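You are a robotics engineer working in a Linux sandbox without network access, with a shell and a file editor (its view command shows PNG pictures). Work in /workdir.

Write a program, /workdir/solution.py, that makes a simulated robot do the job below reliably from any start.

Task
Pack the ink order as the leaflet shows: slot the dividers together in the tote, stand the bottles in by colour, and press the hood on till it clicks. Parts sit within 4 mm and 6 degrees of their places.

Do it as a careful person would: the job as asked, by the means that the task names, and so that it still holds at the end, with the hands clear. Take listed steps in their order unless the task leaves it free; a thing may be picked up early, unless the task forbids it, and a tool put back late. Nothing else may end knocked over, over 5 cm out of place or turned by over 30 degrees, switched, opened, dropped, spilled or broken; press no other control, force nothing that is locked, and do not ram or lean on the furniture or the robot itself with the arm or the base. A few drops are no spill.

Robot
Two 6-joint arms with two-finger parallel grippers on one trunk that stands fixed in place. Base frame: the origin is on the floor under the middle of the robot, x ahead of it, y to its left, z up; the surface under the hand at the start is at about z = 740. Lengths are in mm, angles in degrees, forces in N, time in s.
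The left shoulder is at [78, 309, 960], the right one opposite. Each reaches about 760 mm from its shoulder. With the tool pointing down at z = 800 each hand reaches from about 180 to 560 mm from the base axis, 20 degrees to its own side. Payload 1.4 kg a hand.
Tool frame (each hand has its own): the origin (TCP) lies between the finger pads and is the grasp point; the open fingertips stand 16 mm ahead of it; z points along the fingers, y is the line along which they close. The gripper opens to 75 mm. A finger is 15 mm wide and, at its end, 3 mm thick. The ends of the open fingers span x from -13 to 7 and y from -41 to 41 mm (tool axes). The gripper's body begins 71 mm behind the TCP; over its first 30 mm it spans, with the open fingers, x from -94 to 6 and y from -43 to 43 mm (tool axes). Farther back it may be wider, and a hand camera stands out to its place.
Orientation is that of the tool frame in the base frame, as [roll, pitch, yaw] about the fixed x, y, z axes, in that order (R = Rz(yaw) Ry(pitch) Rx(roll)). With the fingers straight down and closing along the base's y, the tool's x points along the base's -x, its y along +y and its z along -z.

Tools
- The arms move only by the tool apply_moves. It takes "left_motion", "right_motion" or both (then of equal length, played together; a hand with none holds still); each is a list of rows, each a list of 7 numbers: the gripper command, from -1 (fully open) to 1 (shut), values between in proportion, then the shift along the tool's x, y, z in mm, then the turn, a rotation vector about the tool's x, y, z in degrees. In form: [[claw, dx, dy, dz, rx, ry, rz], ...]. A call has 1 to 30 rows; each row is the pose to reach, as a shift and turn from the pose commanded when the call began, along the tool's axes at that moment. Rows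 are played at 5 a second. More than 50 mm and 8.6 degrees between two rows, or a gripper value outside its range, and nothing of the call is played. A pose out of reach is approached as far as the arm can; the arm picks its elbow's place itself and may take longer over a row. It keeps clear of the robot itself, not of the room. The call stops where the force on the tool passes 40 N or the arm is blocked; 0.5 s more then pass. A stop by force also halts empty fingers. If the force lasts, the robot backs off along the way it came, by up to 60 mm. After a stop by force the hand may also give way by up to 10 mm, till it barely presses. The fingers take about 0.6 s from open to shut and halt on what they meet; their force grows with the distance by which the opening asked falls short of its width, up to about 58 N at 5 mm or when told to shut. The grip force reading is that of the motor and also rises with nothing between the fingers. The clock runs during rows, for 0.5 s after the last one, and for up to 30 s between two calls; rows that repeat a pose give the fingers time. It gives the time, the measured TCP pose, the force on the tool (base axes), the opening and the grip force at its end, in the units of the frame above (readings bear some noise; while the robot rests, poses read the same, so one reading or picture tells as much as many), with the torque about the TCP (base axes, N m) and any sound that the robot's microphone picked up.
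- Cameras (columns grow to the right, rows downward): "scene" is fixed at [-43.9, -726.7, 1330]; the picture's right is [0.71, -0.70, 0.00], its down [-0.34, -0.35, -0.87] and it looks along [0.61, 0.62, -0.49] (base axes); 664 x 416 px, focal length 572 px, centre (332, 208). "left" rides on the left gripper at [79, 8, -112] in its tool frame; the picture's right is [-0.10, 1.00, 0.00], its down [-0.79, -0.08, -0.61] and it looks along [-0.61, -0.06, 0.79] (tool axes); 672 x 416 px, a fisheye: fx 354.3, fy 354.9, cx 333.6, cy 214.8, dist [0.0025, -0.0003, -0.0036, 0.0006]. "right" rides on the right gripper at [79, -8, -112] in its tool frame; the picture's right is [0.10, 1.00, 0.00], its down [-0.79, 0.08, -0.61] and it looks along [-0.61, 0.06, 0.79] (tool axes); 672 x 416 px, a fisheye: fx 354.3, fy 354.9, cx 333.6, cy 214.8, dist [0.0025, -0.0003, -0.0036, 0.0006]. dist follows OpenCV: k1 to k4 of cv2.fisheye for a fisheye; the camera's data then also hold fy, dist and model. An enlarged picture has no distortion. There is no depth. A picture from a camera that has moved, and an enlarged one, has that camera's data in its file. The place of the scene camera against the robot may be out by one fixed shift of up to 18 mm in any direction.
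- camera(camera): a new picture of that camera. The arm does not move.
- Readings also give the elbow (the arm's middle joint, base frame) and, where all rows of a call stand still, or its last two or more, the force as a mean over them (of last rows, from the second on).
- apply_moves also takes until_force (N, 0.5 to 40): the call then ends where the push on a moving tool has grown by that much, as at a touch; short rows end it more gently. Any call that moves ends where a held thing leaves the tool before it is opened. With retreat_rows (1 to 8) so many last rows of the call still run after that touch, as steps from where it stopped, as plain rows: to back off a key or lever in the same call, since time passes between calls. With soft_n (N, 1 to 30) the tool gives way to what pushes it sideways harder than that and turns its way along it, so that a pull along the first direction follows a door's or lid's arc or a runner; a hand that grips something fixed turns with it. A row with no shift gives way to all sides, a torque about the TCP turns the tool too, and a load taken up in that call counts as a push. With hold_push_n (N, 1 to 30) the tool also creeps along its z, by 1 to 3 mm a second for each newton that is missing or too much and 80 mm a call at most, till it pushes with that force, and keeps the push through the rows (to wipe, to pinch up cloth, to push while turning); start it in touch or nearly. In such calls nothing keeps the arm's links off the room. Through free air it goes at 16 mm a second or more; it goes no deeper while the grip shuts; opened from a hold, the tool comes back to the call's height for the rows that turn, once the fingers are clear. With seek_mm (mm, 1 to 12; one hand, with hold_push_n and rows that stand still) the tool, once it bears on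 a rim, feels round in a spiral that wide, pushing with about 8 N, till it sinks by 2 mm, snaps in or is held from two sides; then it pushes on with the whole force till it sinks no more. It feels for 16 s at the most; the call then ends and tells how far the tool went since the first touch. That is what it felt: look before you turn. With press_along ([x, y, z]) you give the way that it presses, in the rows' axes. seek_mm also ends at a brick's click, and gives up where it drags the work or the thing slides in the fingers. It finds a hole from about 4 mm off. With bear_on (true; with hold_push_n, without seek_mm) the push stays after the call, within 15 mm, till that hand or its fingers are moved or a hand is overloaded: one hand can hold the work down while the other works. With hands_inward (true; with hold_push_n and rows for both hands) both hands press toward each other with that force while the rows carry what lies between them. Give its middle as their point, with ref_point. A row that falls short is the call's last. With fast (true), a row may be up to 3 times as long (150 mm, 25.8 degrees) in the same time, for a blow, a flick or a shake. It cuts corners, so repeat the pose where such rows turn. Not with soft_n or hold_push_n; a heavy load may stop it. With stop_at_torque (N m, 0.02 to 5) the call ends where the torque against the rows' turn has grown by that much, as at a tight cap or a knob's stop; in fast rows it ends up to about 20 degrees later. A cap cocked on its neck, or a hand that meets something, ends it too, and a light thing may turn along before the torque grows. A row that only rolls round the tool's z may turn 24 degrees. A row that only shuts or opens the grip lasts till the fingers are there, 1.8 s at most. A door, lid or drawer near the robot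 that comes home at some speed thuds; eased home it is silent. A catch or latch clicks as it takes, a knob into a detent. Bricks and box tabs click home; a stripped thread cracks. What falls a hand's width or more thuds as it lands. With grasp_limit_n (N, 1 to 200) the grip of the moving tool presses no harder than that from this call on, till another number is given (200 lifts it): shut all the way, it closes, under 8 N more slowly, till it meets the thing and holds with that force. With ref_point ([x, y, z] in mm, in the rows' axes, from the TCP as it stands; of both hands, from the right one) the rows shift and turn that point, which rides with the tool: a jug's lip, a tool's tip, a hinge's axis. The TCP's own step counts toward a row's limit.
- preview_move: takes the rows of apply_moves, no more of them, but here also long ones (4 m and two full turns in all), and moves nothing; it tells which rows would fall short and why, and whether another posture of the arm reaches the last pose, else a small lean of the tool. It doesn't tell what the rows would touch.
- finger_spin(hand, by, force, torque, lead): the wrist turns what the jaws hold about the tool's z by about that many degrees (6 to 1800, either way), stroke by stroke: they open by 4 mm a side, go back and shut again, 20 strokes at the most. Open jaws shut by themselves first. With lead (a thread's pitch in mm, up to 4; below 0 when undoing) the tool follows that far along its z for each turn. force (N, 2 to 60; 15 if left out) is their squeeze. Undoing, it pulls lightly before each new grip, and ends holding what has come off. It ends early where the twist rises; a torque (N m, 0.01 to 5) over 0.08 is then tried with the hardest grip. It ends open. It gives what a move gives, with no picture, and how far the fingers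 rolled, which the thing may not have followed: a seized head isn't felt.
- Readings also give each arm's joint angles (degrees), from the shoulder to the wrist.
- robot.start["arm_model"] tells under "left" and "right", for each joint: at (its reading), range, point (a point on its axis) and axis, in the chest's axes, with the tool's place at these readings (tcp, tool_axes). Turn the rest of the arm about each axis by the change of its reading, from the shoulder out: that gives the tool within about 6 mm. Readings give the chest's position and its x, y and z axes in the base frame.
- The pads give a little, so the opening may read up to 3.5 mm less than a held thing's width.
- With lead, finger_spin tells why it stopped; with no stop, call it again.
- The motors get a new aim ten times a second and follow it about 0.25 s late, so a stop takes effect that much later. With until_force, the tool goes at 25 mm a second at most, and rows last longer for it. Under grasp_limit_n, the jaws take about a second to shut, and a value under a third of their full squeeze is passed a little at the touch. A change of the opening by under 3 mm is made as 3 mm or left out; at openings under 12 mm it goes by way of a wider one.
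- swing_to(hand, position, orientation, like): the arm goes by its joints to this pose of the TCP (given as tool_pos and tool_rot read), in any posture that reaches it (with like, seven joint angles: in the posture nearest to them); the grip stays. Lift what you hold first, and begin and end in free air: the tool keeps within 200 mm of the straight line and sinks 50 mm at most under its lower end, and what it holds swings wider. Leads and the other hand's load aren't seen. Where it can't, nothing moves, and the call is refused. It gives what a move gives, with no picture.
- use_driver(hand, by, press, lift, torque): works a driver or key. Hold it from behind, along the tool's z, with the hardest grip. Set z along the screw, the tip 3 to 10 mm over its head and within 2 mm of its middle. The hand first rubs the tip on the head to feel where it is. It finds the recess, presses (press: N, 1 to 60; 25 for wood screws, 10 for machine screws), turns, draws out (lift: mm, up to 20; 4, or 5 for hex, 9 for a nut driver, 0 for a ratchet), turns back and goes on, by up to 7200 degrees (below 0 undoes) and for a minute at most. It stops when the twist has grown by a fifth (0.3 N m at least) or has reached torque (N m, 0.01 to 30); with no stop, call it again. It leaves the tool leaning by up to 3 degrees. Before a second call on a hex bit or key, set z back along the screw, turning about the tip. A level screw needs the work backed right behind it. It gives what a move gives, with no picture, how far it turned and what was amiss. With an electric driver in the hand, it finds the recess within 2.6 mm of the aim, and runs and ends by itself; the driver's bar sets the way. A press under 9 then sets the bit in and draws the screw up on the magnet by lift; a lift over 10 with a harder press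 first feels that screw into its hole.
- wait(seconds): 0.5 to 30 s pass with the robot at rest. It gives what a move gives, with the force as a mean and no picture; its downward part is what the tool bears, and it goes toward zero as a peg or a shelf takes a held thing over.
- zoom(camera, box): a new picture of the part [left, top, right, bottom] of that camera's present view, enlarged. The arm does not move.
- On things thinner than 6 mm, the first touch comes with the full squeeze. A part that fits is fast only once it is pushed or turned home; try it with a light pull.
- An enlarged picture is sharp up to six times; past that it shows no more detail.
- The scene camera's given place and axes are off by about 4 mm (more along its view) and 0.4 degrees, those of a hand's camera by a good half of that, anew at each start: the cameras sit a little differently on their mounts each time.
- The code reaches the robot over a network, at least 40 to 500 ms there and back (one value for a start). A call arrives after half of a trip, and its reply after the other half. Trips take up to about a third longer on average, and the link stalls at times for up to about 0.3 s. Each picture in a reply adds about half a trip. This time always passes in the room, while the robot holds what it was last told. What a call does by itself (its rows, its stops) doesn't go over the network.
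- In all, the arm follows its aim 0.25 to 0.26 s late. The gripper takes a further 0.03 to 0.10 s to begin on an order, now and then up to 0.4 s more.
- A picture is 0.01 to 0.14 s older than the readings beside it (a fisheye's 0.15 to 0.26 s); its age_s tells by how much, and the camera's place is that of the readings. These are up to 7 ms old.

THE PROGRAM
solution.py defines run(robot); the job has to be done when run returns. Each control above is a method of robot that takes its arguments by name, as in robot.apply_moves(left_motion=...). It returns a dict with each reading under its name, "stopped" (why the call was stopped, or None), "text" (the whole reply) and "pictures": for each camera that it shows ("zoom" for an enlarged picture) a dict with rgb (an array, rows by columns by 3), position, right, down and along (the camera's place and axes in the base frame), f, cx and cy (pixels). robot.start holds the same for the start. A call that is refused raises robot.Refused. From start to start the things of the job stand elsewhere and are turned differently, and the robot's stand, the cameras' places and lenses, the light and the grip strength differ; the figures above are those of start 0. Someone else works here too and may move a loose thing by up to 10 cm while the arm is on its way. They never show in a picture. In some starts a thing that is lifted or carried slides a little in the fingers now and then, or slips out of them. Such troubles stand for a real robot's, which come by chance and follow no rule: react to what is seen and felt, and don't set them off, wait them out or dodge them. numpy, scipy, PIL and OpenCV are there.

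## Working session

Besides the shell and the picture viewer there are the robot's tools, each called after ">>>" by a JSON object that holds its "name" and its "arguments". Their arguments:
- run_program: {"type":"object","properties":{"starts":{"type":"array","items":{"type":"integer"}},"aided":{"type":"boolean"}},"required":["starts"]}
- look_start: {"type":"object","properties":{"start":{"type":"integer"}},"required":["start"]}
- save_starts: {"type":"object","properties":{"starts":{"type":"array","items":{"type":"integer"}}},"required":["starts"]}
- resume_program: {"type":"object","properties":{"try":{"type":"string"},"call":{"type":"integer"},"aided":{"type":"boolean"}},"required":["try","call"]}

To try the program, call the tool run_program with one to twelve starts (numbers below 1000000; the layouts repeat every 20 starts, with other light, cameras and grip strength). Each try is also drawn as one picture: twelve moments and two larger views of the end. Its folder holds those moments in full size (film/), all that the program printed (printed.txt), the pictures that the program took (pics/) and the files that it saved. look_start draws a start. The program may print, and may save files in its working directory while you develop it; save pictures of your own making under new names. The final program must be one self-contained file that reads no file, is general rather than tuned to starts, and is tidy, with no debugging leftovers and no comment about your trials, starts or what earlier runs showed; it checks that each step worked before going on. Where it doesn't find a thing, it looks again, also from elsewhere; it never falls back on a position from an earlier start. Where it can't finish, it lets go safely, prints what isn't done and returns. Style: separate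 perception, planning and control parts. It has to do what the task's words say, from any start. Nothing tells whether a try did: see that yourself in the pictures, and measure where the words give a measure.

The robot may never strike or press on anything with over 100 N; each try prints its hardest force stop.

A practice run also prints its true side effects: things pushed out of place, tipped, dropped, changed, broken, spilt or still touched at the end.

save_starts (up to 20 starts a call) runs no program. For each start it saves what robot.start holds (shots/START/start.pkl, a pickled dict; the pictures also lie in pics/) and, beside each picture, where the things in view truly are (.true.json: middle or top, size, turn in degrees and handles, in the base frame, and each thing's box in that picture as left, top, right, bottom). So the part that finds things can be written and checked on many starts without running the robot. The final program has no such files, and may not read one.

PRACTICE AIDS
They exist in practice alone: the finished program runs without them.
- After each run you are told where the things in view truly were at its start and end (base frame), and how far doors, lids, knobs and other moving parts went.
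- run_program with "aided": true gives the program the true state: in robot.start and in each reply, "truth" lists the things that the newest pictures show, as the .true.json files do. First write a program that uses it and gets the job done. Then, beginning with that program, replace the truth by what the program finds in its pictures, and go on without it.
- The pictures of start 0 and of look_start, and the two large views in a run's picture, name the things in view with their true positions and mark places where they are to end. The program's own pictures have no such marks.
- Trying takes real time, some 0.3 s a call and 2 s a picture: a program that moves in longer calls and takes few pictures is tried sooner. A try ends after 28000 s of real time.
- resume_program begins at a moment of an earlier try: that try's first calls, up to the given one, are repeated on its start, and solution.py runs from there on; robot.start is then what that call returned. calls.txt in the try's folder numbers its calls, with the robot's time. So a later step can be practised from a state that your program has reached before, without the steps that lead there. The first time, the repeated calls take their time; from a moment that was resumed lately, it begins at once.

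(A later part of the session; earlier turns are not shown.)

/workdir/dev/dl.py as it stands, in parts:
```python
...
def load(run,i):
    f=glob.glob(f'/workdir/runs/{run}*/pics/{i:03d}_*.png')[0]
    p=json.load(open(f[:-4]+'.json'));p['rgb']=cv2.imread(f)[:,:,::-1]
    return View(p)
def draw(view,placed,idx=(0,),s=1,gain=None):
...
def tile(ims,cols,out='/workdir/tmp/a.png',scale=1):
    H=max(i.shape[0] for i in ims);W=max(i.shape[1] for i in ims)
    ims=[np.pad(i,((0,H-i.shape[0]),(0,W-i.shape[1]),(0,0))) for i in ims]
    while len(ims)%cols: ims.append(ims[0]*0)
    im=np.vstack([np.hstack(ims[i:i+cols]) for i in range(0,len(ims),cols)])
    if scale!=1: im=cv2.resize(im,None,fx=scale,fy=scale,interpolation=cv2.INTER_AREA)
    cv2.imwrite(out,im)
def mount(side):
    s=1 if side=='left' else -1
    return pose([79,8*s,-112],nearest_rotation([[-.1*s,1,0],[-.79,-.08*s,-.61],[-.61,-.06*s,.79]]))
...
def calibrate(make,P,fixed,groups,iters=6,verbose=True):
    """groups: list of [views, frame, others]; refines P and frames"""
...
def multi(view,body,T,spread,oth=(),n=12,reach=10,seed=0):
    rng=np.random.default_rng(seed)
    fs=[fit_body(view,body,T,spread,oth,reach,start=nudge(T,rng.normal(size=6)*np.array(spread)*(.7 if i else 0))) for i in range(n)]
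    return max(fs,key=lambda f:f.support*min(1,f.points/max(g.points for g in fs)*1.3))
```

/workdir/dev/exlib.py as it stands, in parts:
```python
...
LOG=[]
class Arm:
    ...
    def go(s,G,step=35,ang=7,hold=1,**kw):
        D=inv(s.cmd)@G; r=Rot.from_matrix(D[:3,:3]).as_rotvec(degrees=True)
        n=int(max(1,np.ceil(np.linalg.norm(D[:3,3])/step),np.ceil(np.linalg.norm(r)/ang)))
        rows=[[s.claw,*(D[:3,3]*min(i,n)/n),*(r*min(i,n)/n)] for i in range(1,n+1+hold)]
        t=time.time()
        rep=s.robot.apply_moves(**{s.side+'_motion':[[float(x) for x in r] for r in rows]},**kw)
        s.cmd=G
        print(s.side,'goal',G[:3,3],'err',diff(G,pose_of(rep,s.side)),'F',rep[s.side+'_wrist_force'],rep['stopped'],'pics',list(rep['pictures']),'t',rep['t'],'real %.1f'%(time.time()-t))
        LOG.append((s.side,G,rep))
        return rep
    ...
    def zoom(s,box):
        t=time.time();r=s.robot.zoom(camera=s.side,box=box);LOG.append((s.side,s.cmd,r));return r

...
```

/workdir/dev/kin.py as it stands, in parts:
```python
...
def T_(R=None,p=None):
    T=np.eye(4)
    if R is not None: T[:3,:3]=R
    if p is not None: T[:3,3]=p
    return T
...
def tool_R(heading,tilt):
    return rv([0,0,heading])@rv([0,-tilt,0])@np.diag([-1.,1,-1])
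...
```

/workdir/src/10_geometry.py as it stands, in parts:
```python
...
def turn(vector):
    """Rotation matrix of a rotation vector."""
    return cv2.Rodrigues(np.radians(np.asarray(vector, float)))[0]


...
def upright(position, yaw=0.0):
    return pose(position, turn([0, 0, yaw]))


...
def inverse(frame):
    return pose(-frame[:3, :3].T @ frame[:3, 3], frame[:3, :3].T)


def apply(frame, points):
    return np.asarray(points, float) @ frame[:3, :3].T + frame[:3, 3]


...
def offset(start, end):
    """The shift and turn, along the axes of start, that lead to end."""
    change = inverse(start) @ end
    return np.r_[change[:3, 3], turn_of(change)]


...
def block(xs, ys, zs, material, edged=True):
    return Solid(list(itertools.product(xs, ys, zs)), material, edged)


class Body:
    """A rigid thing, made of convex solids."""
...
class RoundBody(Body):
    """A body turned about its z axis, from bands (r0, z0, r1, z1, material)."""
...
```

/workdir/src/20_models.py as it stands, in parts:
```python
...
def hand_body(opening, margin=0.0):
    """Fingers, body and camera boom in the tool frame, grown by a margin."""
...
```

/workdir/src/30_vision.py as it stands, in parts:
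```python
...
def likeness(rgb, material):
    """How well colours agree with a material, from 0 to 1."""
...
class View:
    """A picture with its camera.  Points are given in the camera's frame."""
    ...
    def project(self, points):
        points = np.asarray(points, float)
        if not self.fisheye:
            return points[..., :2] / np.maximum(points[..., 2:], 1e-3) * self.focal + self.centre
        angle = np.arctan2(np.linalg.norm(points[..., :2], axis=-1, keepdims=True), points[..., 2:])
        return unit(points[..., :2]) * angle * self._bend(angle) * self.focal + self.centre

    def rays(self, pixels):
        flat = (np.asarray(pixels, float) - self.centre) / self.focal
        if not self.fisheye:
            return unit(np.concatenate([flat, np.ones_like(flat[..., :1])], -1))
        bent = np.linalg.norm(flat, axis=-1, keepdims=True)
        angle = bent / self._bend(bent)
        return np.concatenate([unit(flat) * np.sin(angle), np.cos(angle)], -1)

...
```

View /workdir/tmp/a.png

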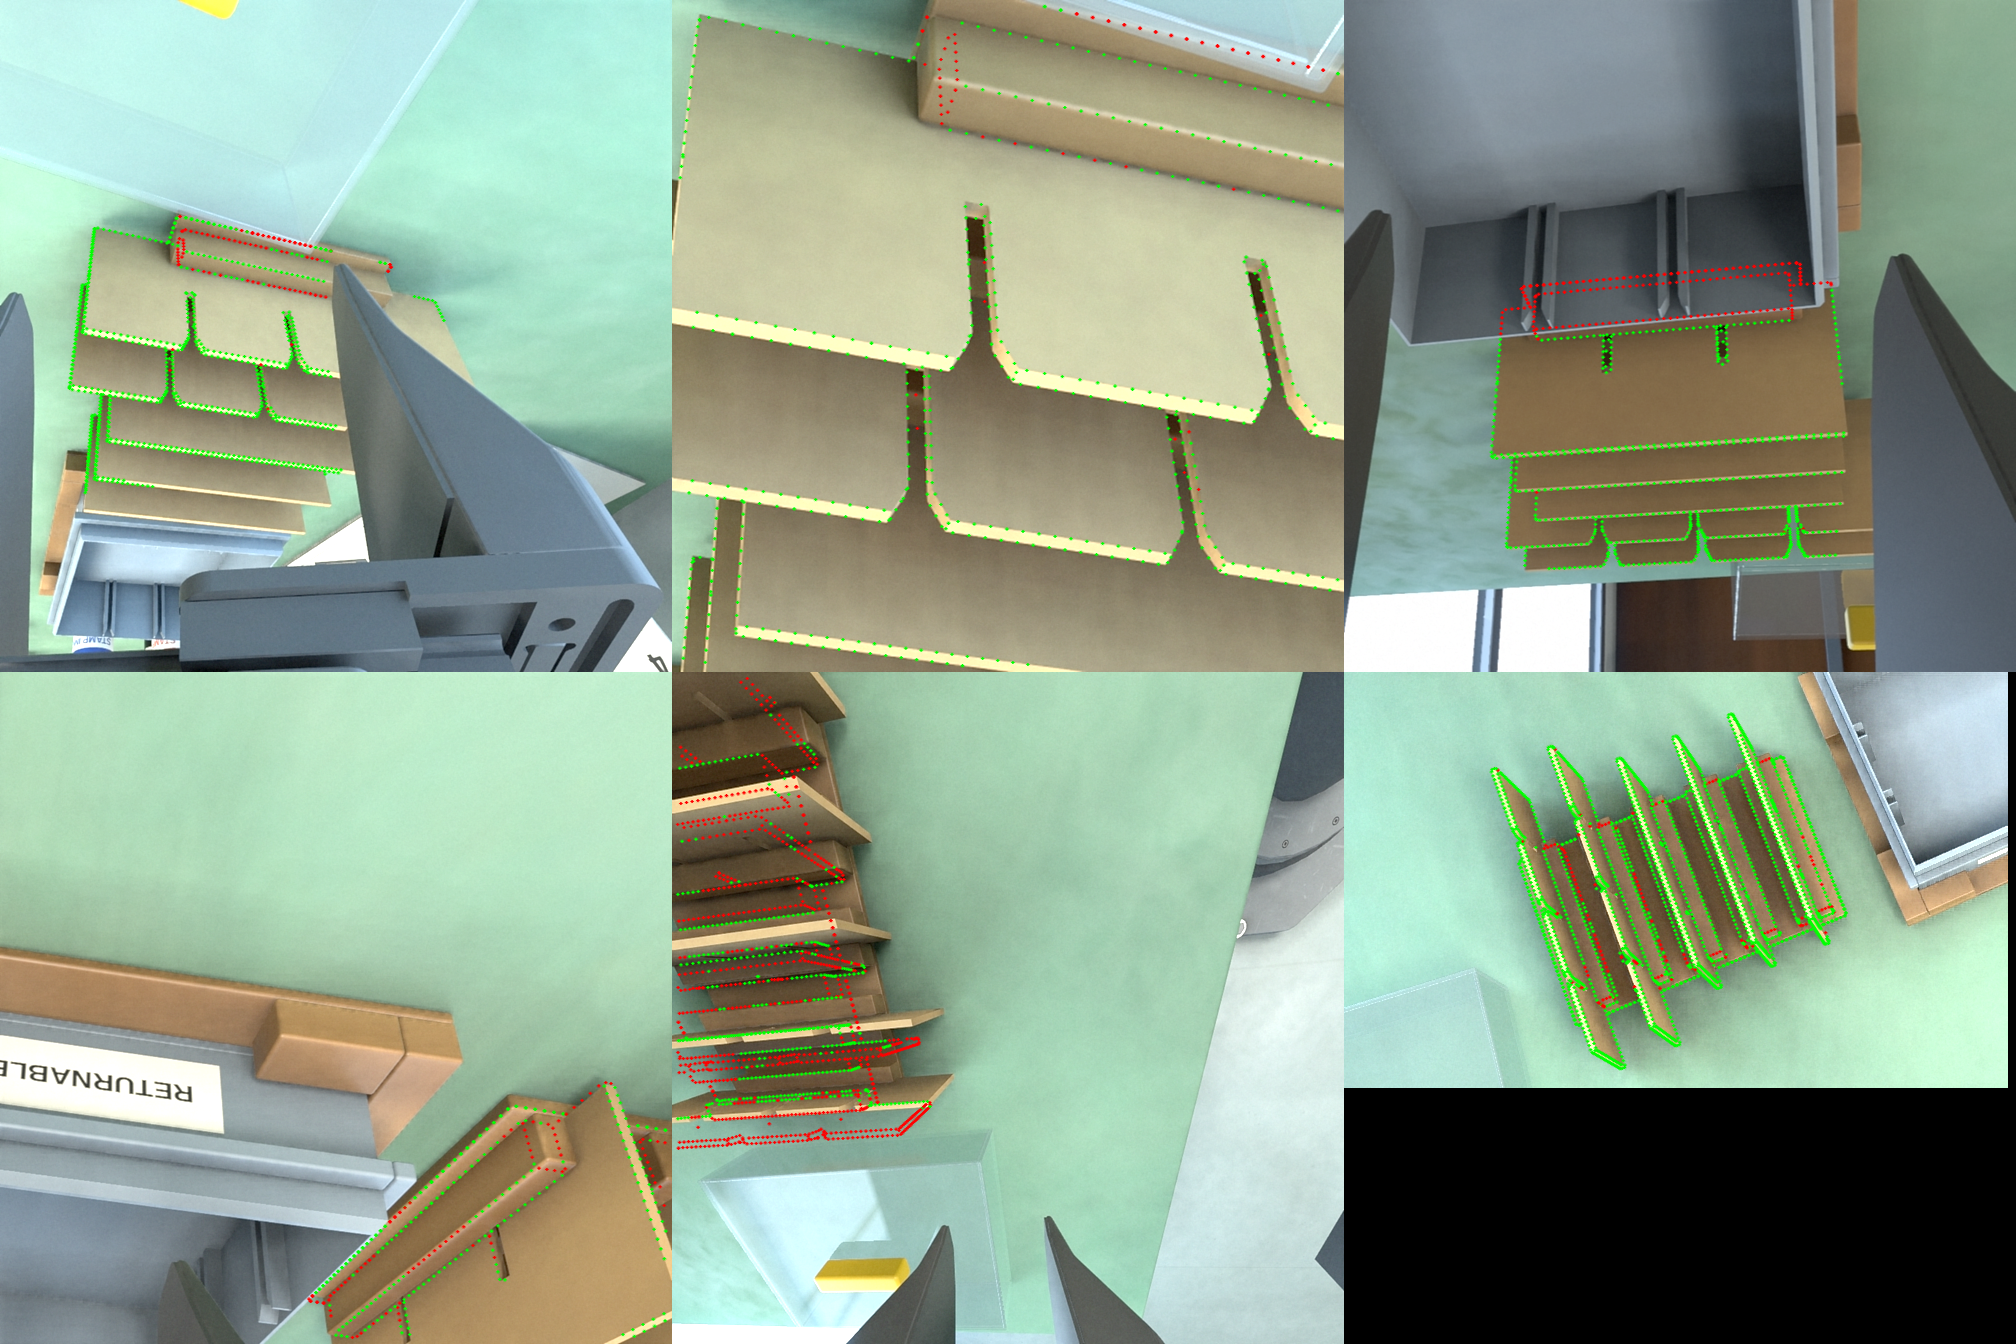

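```bash
cd /workdir; cat > tmp/cal3.py <<'E'
import sys;sys.path.insert(0,'dev')
from dl import *
def mk(col):
    def bottle(r,l0,l1,zs,rn,zn,rc,h,rl):
        return RoundBody([(r,0,r,l0,col),(rl,l0,rl,l1,LABEL),(r,l1,r,zs,col),(r,zs,rn,zn,col),(rc,zn,rc,h,col)])
    return bottle
P=dict(r=21.5,l0=20,l1=50,zs=68,rn=12,zn=82,rc=12.5,h=102,rl=21.7)
LE=upright([529.2,-10.5,740.8]);LE[:3,:3]=turn([-.7,1.15,0]);TT=upright([531,-10,740])
for col,items in [(BLUE,[('006',3,None,[519,-178,740]),('006',2,None,[352,-117,740]),('005',51,None,[518,-206,732]),('005',13,'left',[335,-121,742]),('005',15,'left',[335,-121,742]),('005',41,'right',[517,-180,745]),('005',17,'left',[335,-121,742])])]:
    G=[]
    for run,i,side,p in items:
        v=load(run,i);oth=[(hand_body(75,3),inverse(mount(side)))] if side else []
        f=multi(v,mk(col)(**P),inverse(v.camera)@upright(p),[10,10,10,3,3,.01],oth);print(i,f.support,f.points,offset(upright(p),v.camera@f.frame));G.append([[v],f.frame,oth])
    calibrate(mk(col),P,['h'],G,12)
    B=mk(col)(**P);ims=[]
    for g in G[:6]:
        im=draw(g[0][0],[(B,g[1]),*g[2]],s=3);u=(g[0][0].project(apply(g[1],[0,0,50]))*3).astype(int);u=np.maximum(u,[165,250]);ims.append(im[u[1]-250:u[1]+250,u[0]-165:u[0]+165])
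    tile(ims,6,'tmp/b.png')
def hood(a,b,h,ha,hb,hh):
    return Body([block((-a,a),(-b,b),(0,h),CLEAR),block((-ha,ha),(-hb,hb),(h,h+hh),YELLOW)])
def handle(a,b,h,ha,hb,hh):
    return Body([block((-ha,ha),(-hb,hb),(h,h+hh),YELLOW)])
P=dict(a=105.5,b=80.5,h=66,ha=32,hb=8,hh=22)
G=[]
for run,ids,side,op in [('005',[3,4,5,2],'left',75),('006',[20,21,19],'left',38),('006',[13],'left',0),('006',[0],'left',75),('004',[2],'left',75),('006',[9],'left',75)]:
    vs=[load(run,i) for i in ids]
    if ids==[0]: vs=[View(pickle.load(open('shots/9/start.pkl','rb'))['pictures']['scene'])];side=None
    v=vs[0];oth=[(hand_body(op,3),inverse(mount(side)))] if side else []
    v2=vs[-1] if run=='005' else v
    yy,xx=np.nonzero(likeness(v2.rgb,YELLOW)>.5);d=v2.rays(np.c_[xx,yy])@v.camera[:3,:3].T;X=v.camera[:3,3]+d*((820-v.camera[2,3])/d[:,2:]);c=X.mean(0);e=np.linalg.eigh(np.cov(X[:,:2].T))[1][:,1]
    T=upright([c[0],c[1],740],np.degrees(np.arctan(e[1]/e[0])))
    f=multi(v2,handle(**P),inverse(v.camera)@T,[10,10,10,3,3,4],oth,n=8)
    f=multi(v2,hood(**P),f.frame,[3,3,3,2,2,2],oth,n=12);print(ids,f.support,f.points,T[:3,3],offset(T,v.camera@f.frame));G.append([vs,f.frame,oth])
calibrate(hood,P,['a'],G,18)
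B=hood(**P)
tile([draw(G[g][0][i],[(B,G[g][1]),*G[g][2]]) for g,i in [(0,0),(0,2),(1,0),(2,0),(3,0),(4,0)]],3)
a=cv2.imread('tmp/a.png')[:1100];b=cv2.imread('tmp/b.png');tile([a,b],1);cv2.imwrite('tmp/a.png',cv2.imread('tmp/a.png')[:1600])
E
python3 tmp/cal3.py
```

```text
3 0.41599284143562526 167 [ 2.72 -2.47 -2.08  0.11 -0.55 -0.  ]
2 0.5942156400944659 172 [ 3.84 -9.31 -3.71 -2.   -0.78 -0.  ]
51 0.4564011391755431 140 [-3.28 -0.62 -4.83  0.17 -0.02  0.  ]
13 0.5810747507353891 157 [-8.66 -5.95  0.44 -1.43  1.48  0.  ]
15 0.5988716781913835 158 [-8.37 -5.67  0.67 -1.15  1.43 -0.  ]
41 0.560961318700186 179 [-0.22 -3.06 -4.02  1.75 -4.04  0.  ]
17 0.5595606040234754 177 [-8.22 -4.54  2.79 -1.54  1.79 -0.  ]
{'r': 21.51, 'l0': 24.4, 'l1': 49.63, 'zs': 67.88, 'rn': 9.0, 'zn': 82.0, 'rc': 12.84, 'h': 102.0, 'rl': 21.85}
{'r': 21.51, 'l0': 24.4, 'l1': 49.63, 'zs': 67.88, 'rn': 9.01, 'zn': 81.99, 'rc': 12.83, 'h': 102.0, 'rl': 21.85}
[3, 4, 5, 2] 0.41325387061186947 255 [415.27 453.   740.  ] [-1.82  0.2  -1.82 -0.97  1.54  4.67]
[20, 21, 19] 0.1988487596132637 326 [483.74 377.5  740.  ] [-4.48 12.33 -5.99  1.71 -3.31  4.87]
[13] 0.17904507229472555 235 [477.11 423.77 740.  ] [12.77  6.98 -6.82  1.28  3.66 -6.48]
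[0] 0.18177838544814015 368 [491.38 427.07 740.  ] [18.59 -1.72 -4.68 -1.27 -0.95  1.03]
[2] 0.07594022039725004 254 [414.04 450.56 740.  ] [10.08  9.66 -3.43 -1.23  0.58 -0.49]
[9] 0.10105198946519796 210 [475.99 421.04 740.  ] [-17.6    6.32  -4.6   -1.21  -3.82   1.01]
{'a': 105.5, 'b': 82.44, 'h': 63.78, 'ha': 31.81, 'hb': 6.67, 'hh': 23.71}
{'a': 105.5, 'b': 82.46, 'h': 63.81, 'ha': 31.81, 'hb': 6.67, 'hh': 23.74}
```

View /workdir/tmp/a.png

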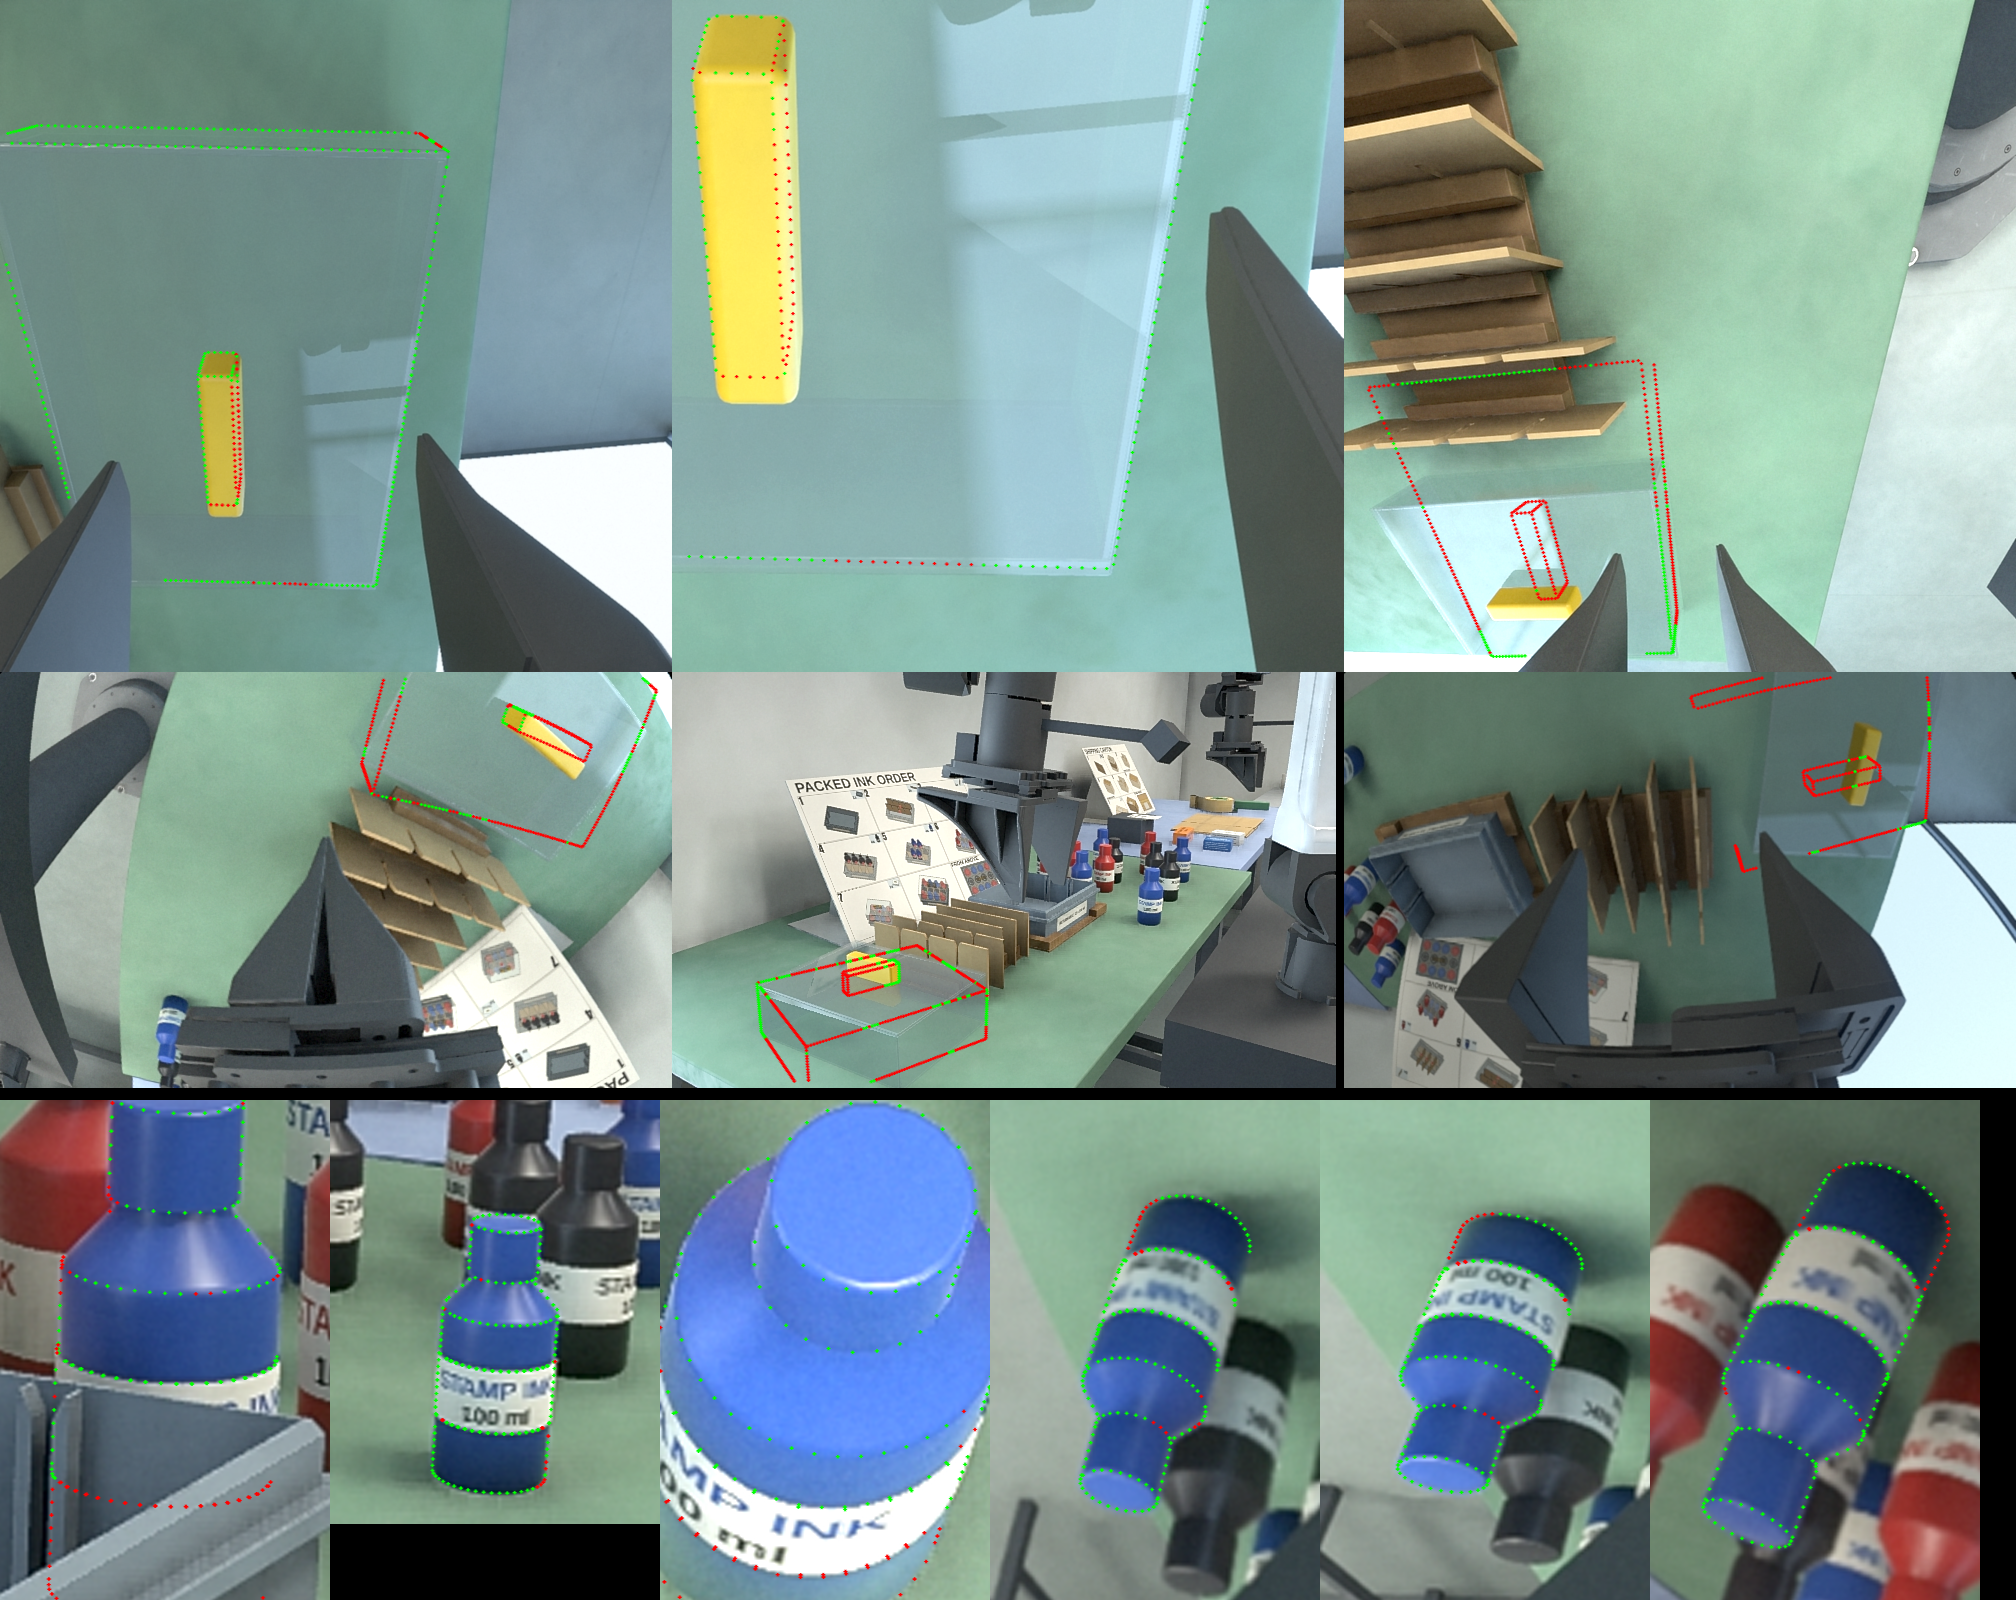

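```bash
cd /workdir; cat > dev/ex4.py <<'E'
def run(robot):
    L=Arm(robot,'left');R=Arm(robot,'right')
    def look(A,h,t,p,box=[70,0,600,60]):
        A.go(T_(tool_R(h,t),p),hold=3); A.zoom(box)
    R.go(T_(tool_R(0,0),[300,-420,990]))
    look(L,15,20,[480,450,980])
    look(L,0,20,[480,260,980])
    look(L,-20,20,[470,100,980])
    L.zoom([130,150,540,416])
    look(L,-60,30,[490,40,930])
    look(L,-10,30,[490,40,930])
    L.go(T_(tool_R(0,10),[380,330,990]))
    look(R,0,25,[480,-330,1000])
    look(R,25,20,[470,-130,980])
    look(R,45,35,[510,-50,930])
    look(R,10,35,[510,-70,930])
    R.go(T_(tool_R(0,10),[380,-330,990]))
    pickle.dump([(s,G,{k:v for k,v in r.items() if k!='pictures'}) for s,G,r in LOG],open('log.pkl','wb'))
E
cat dev/kin.py dev/exlib.py dev/ex4.py | sed "s/^        print(s.side,'goal'/        if np.abs(diff(G,pose_of(rep,s.side))).max()>14: print(s.side,'goal'/" > solution.py
```

```text
(no output)
```

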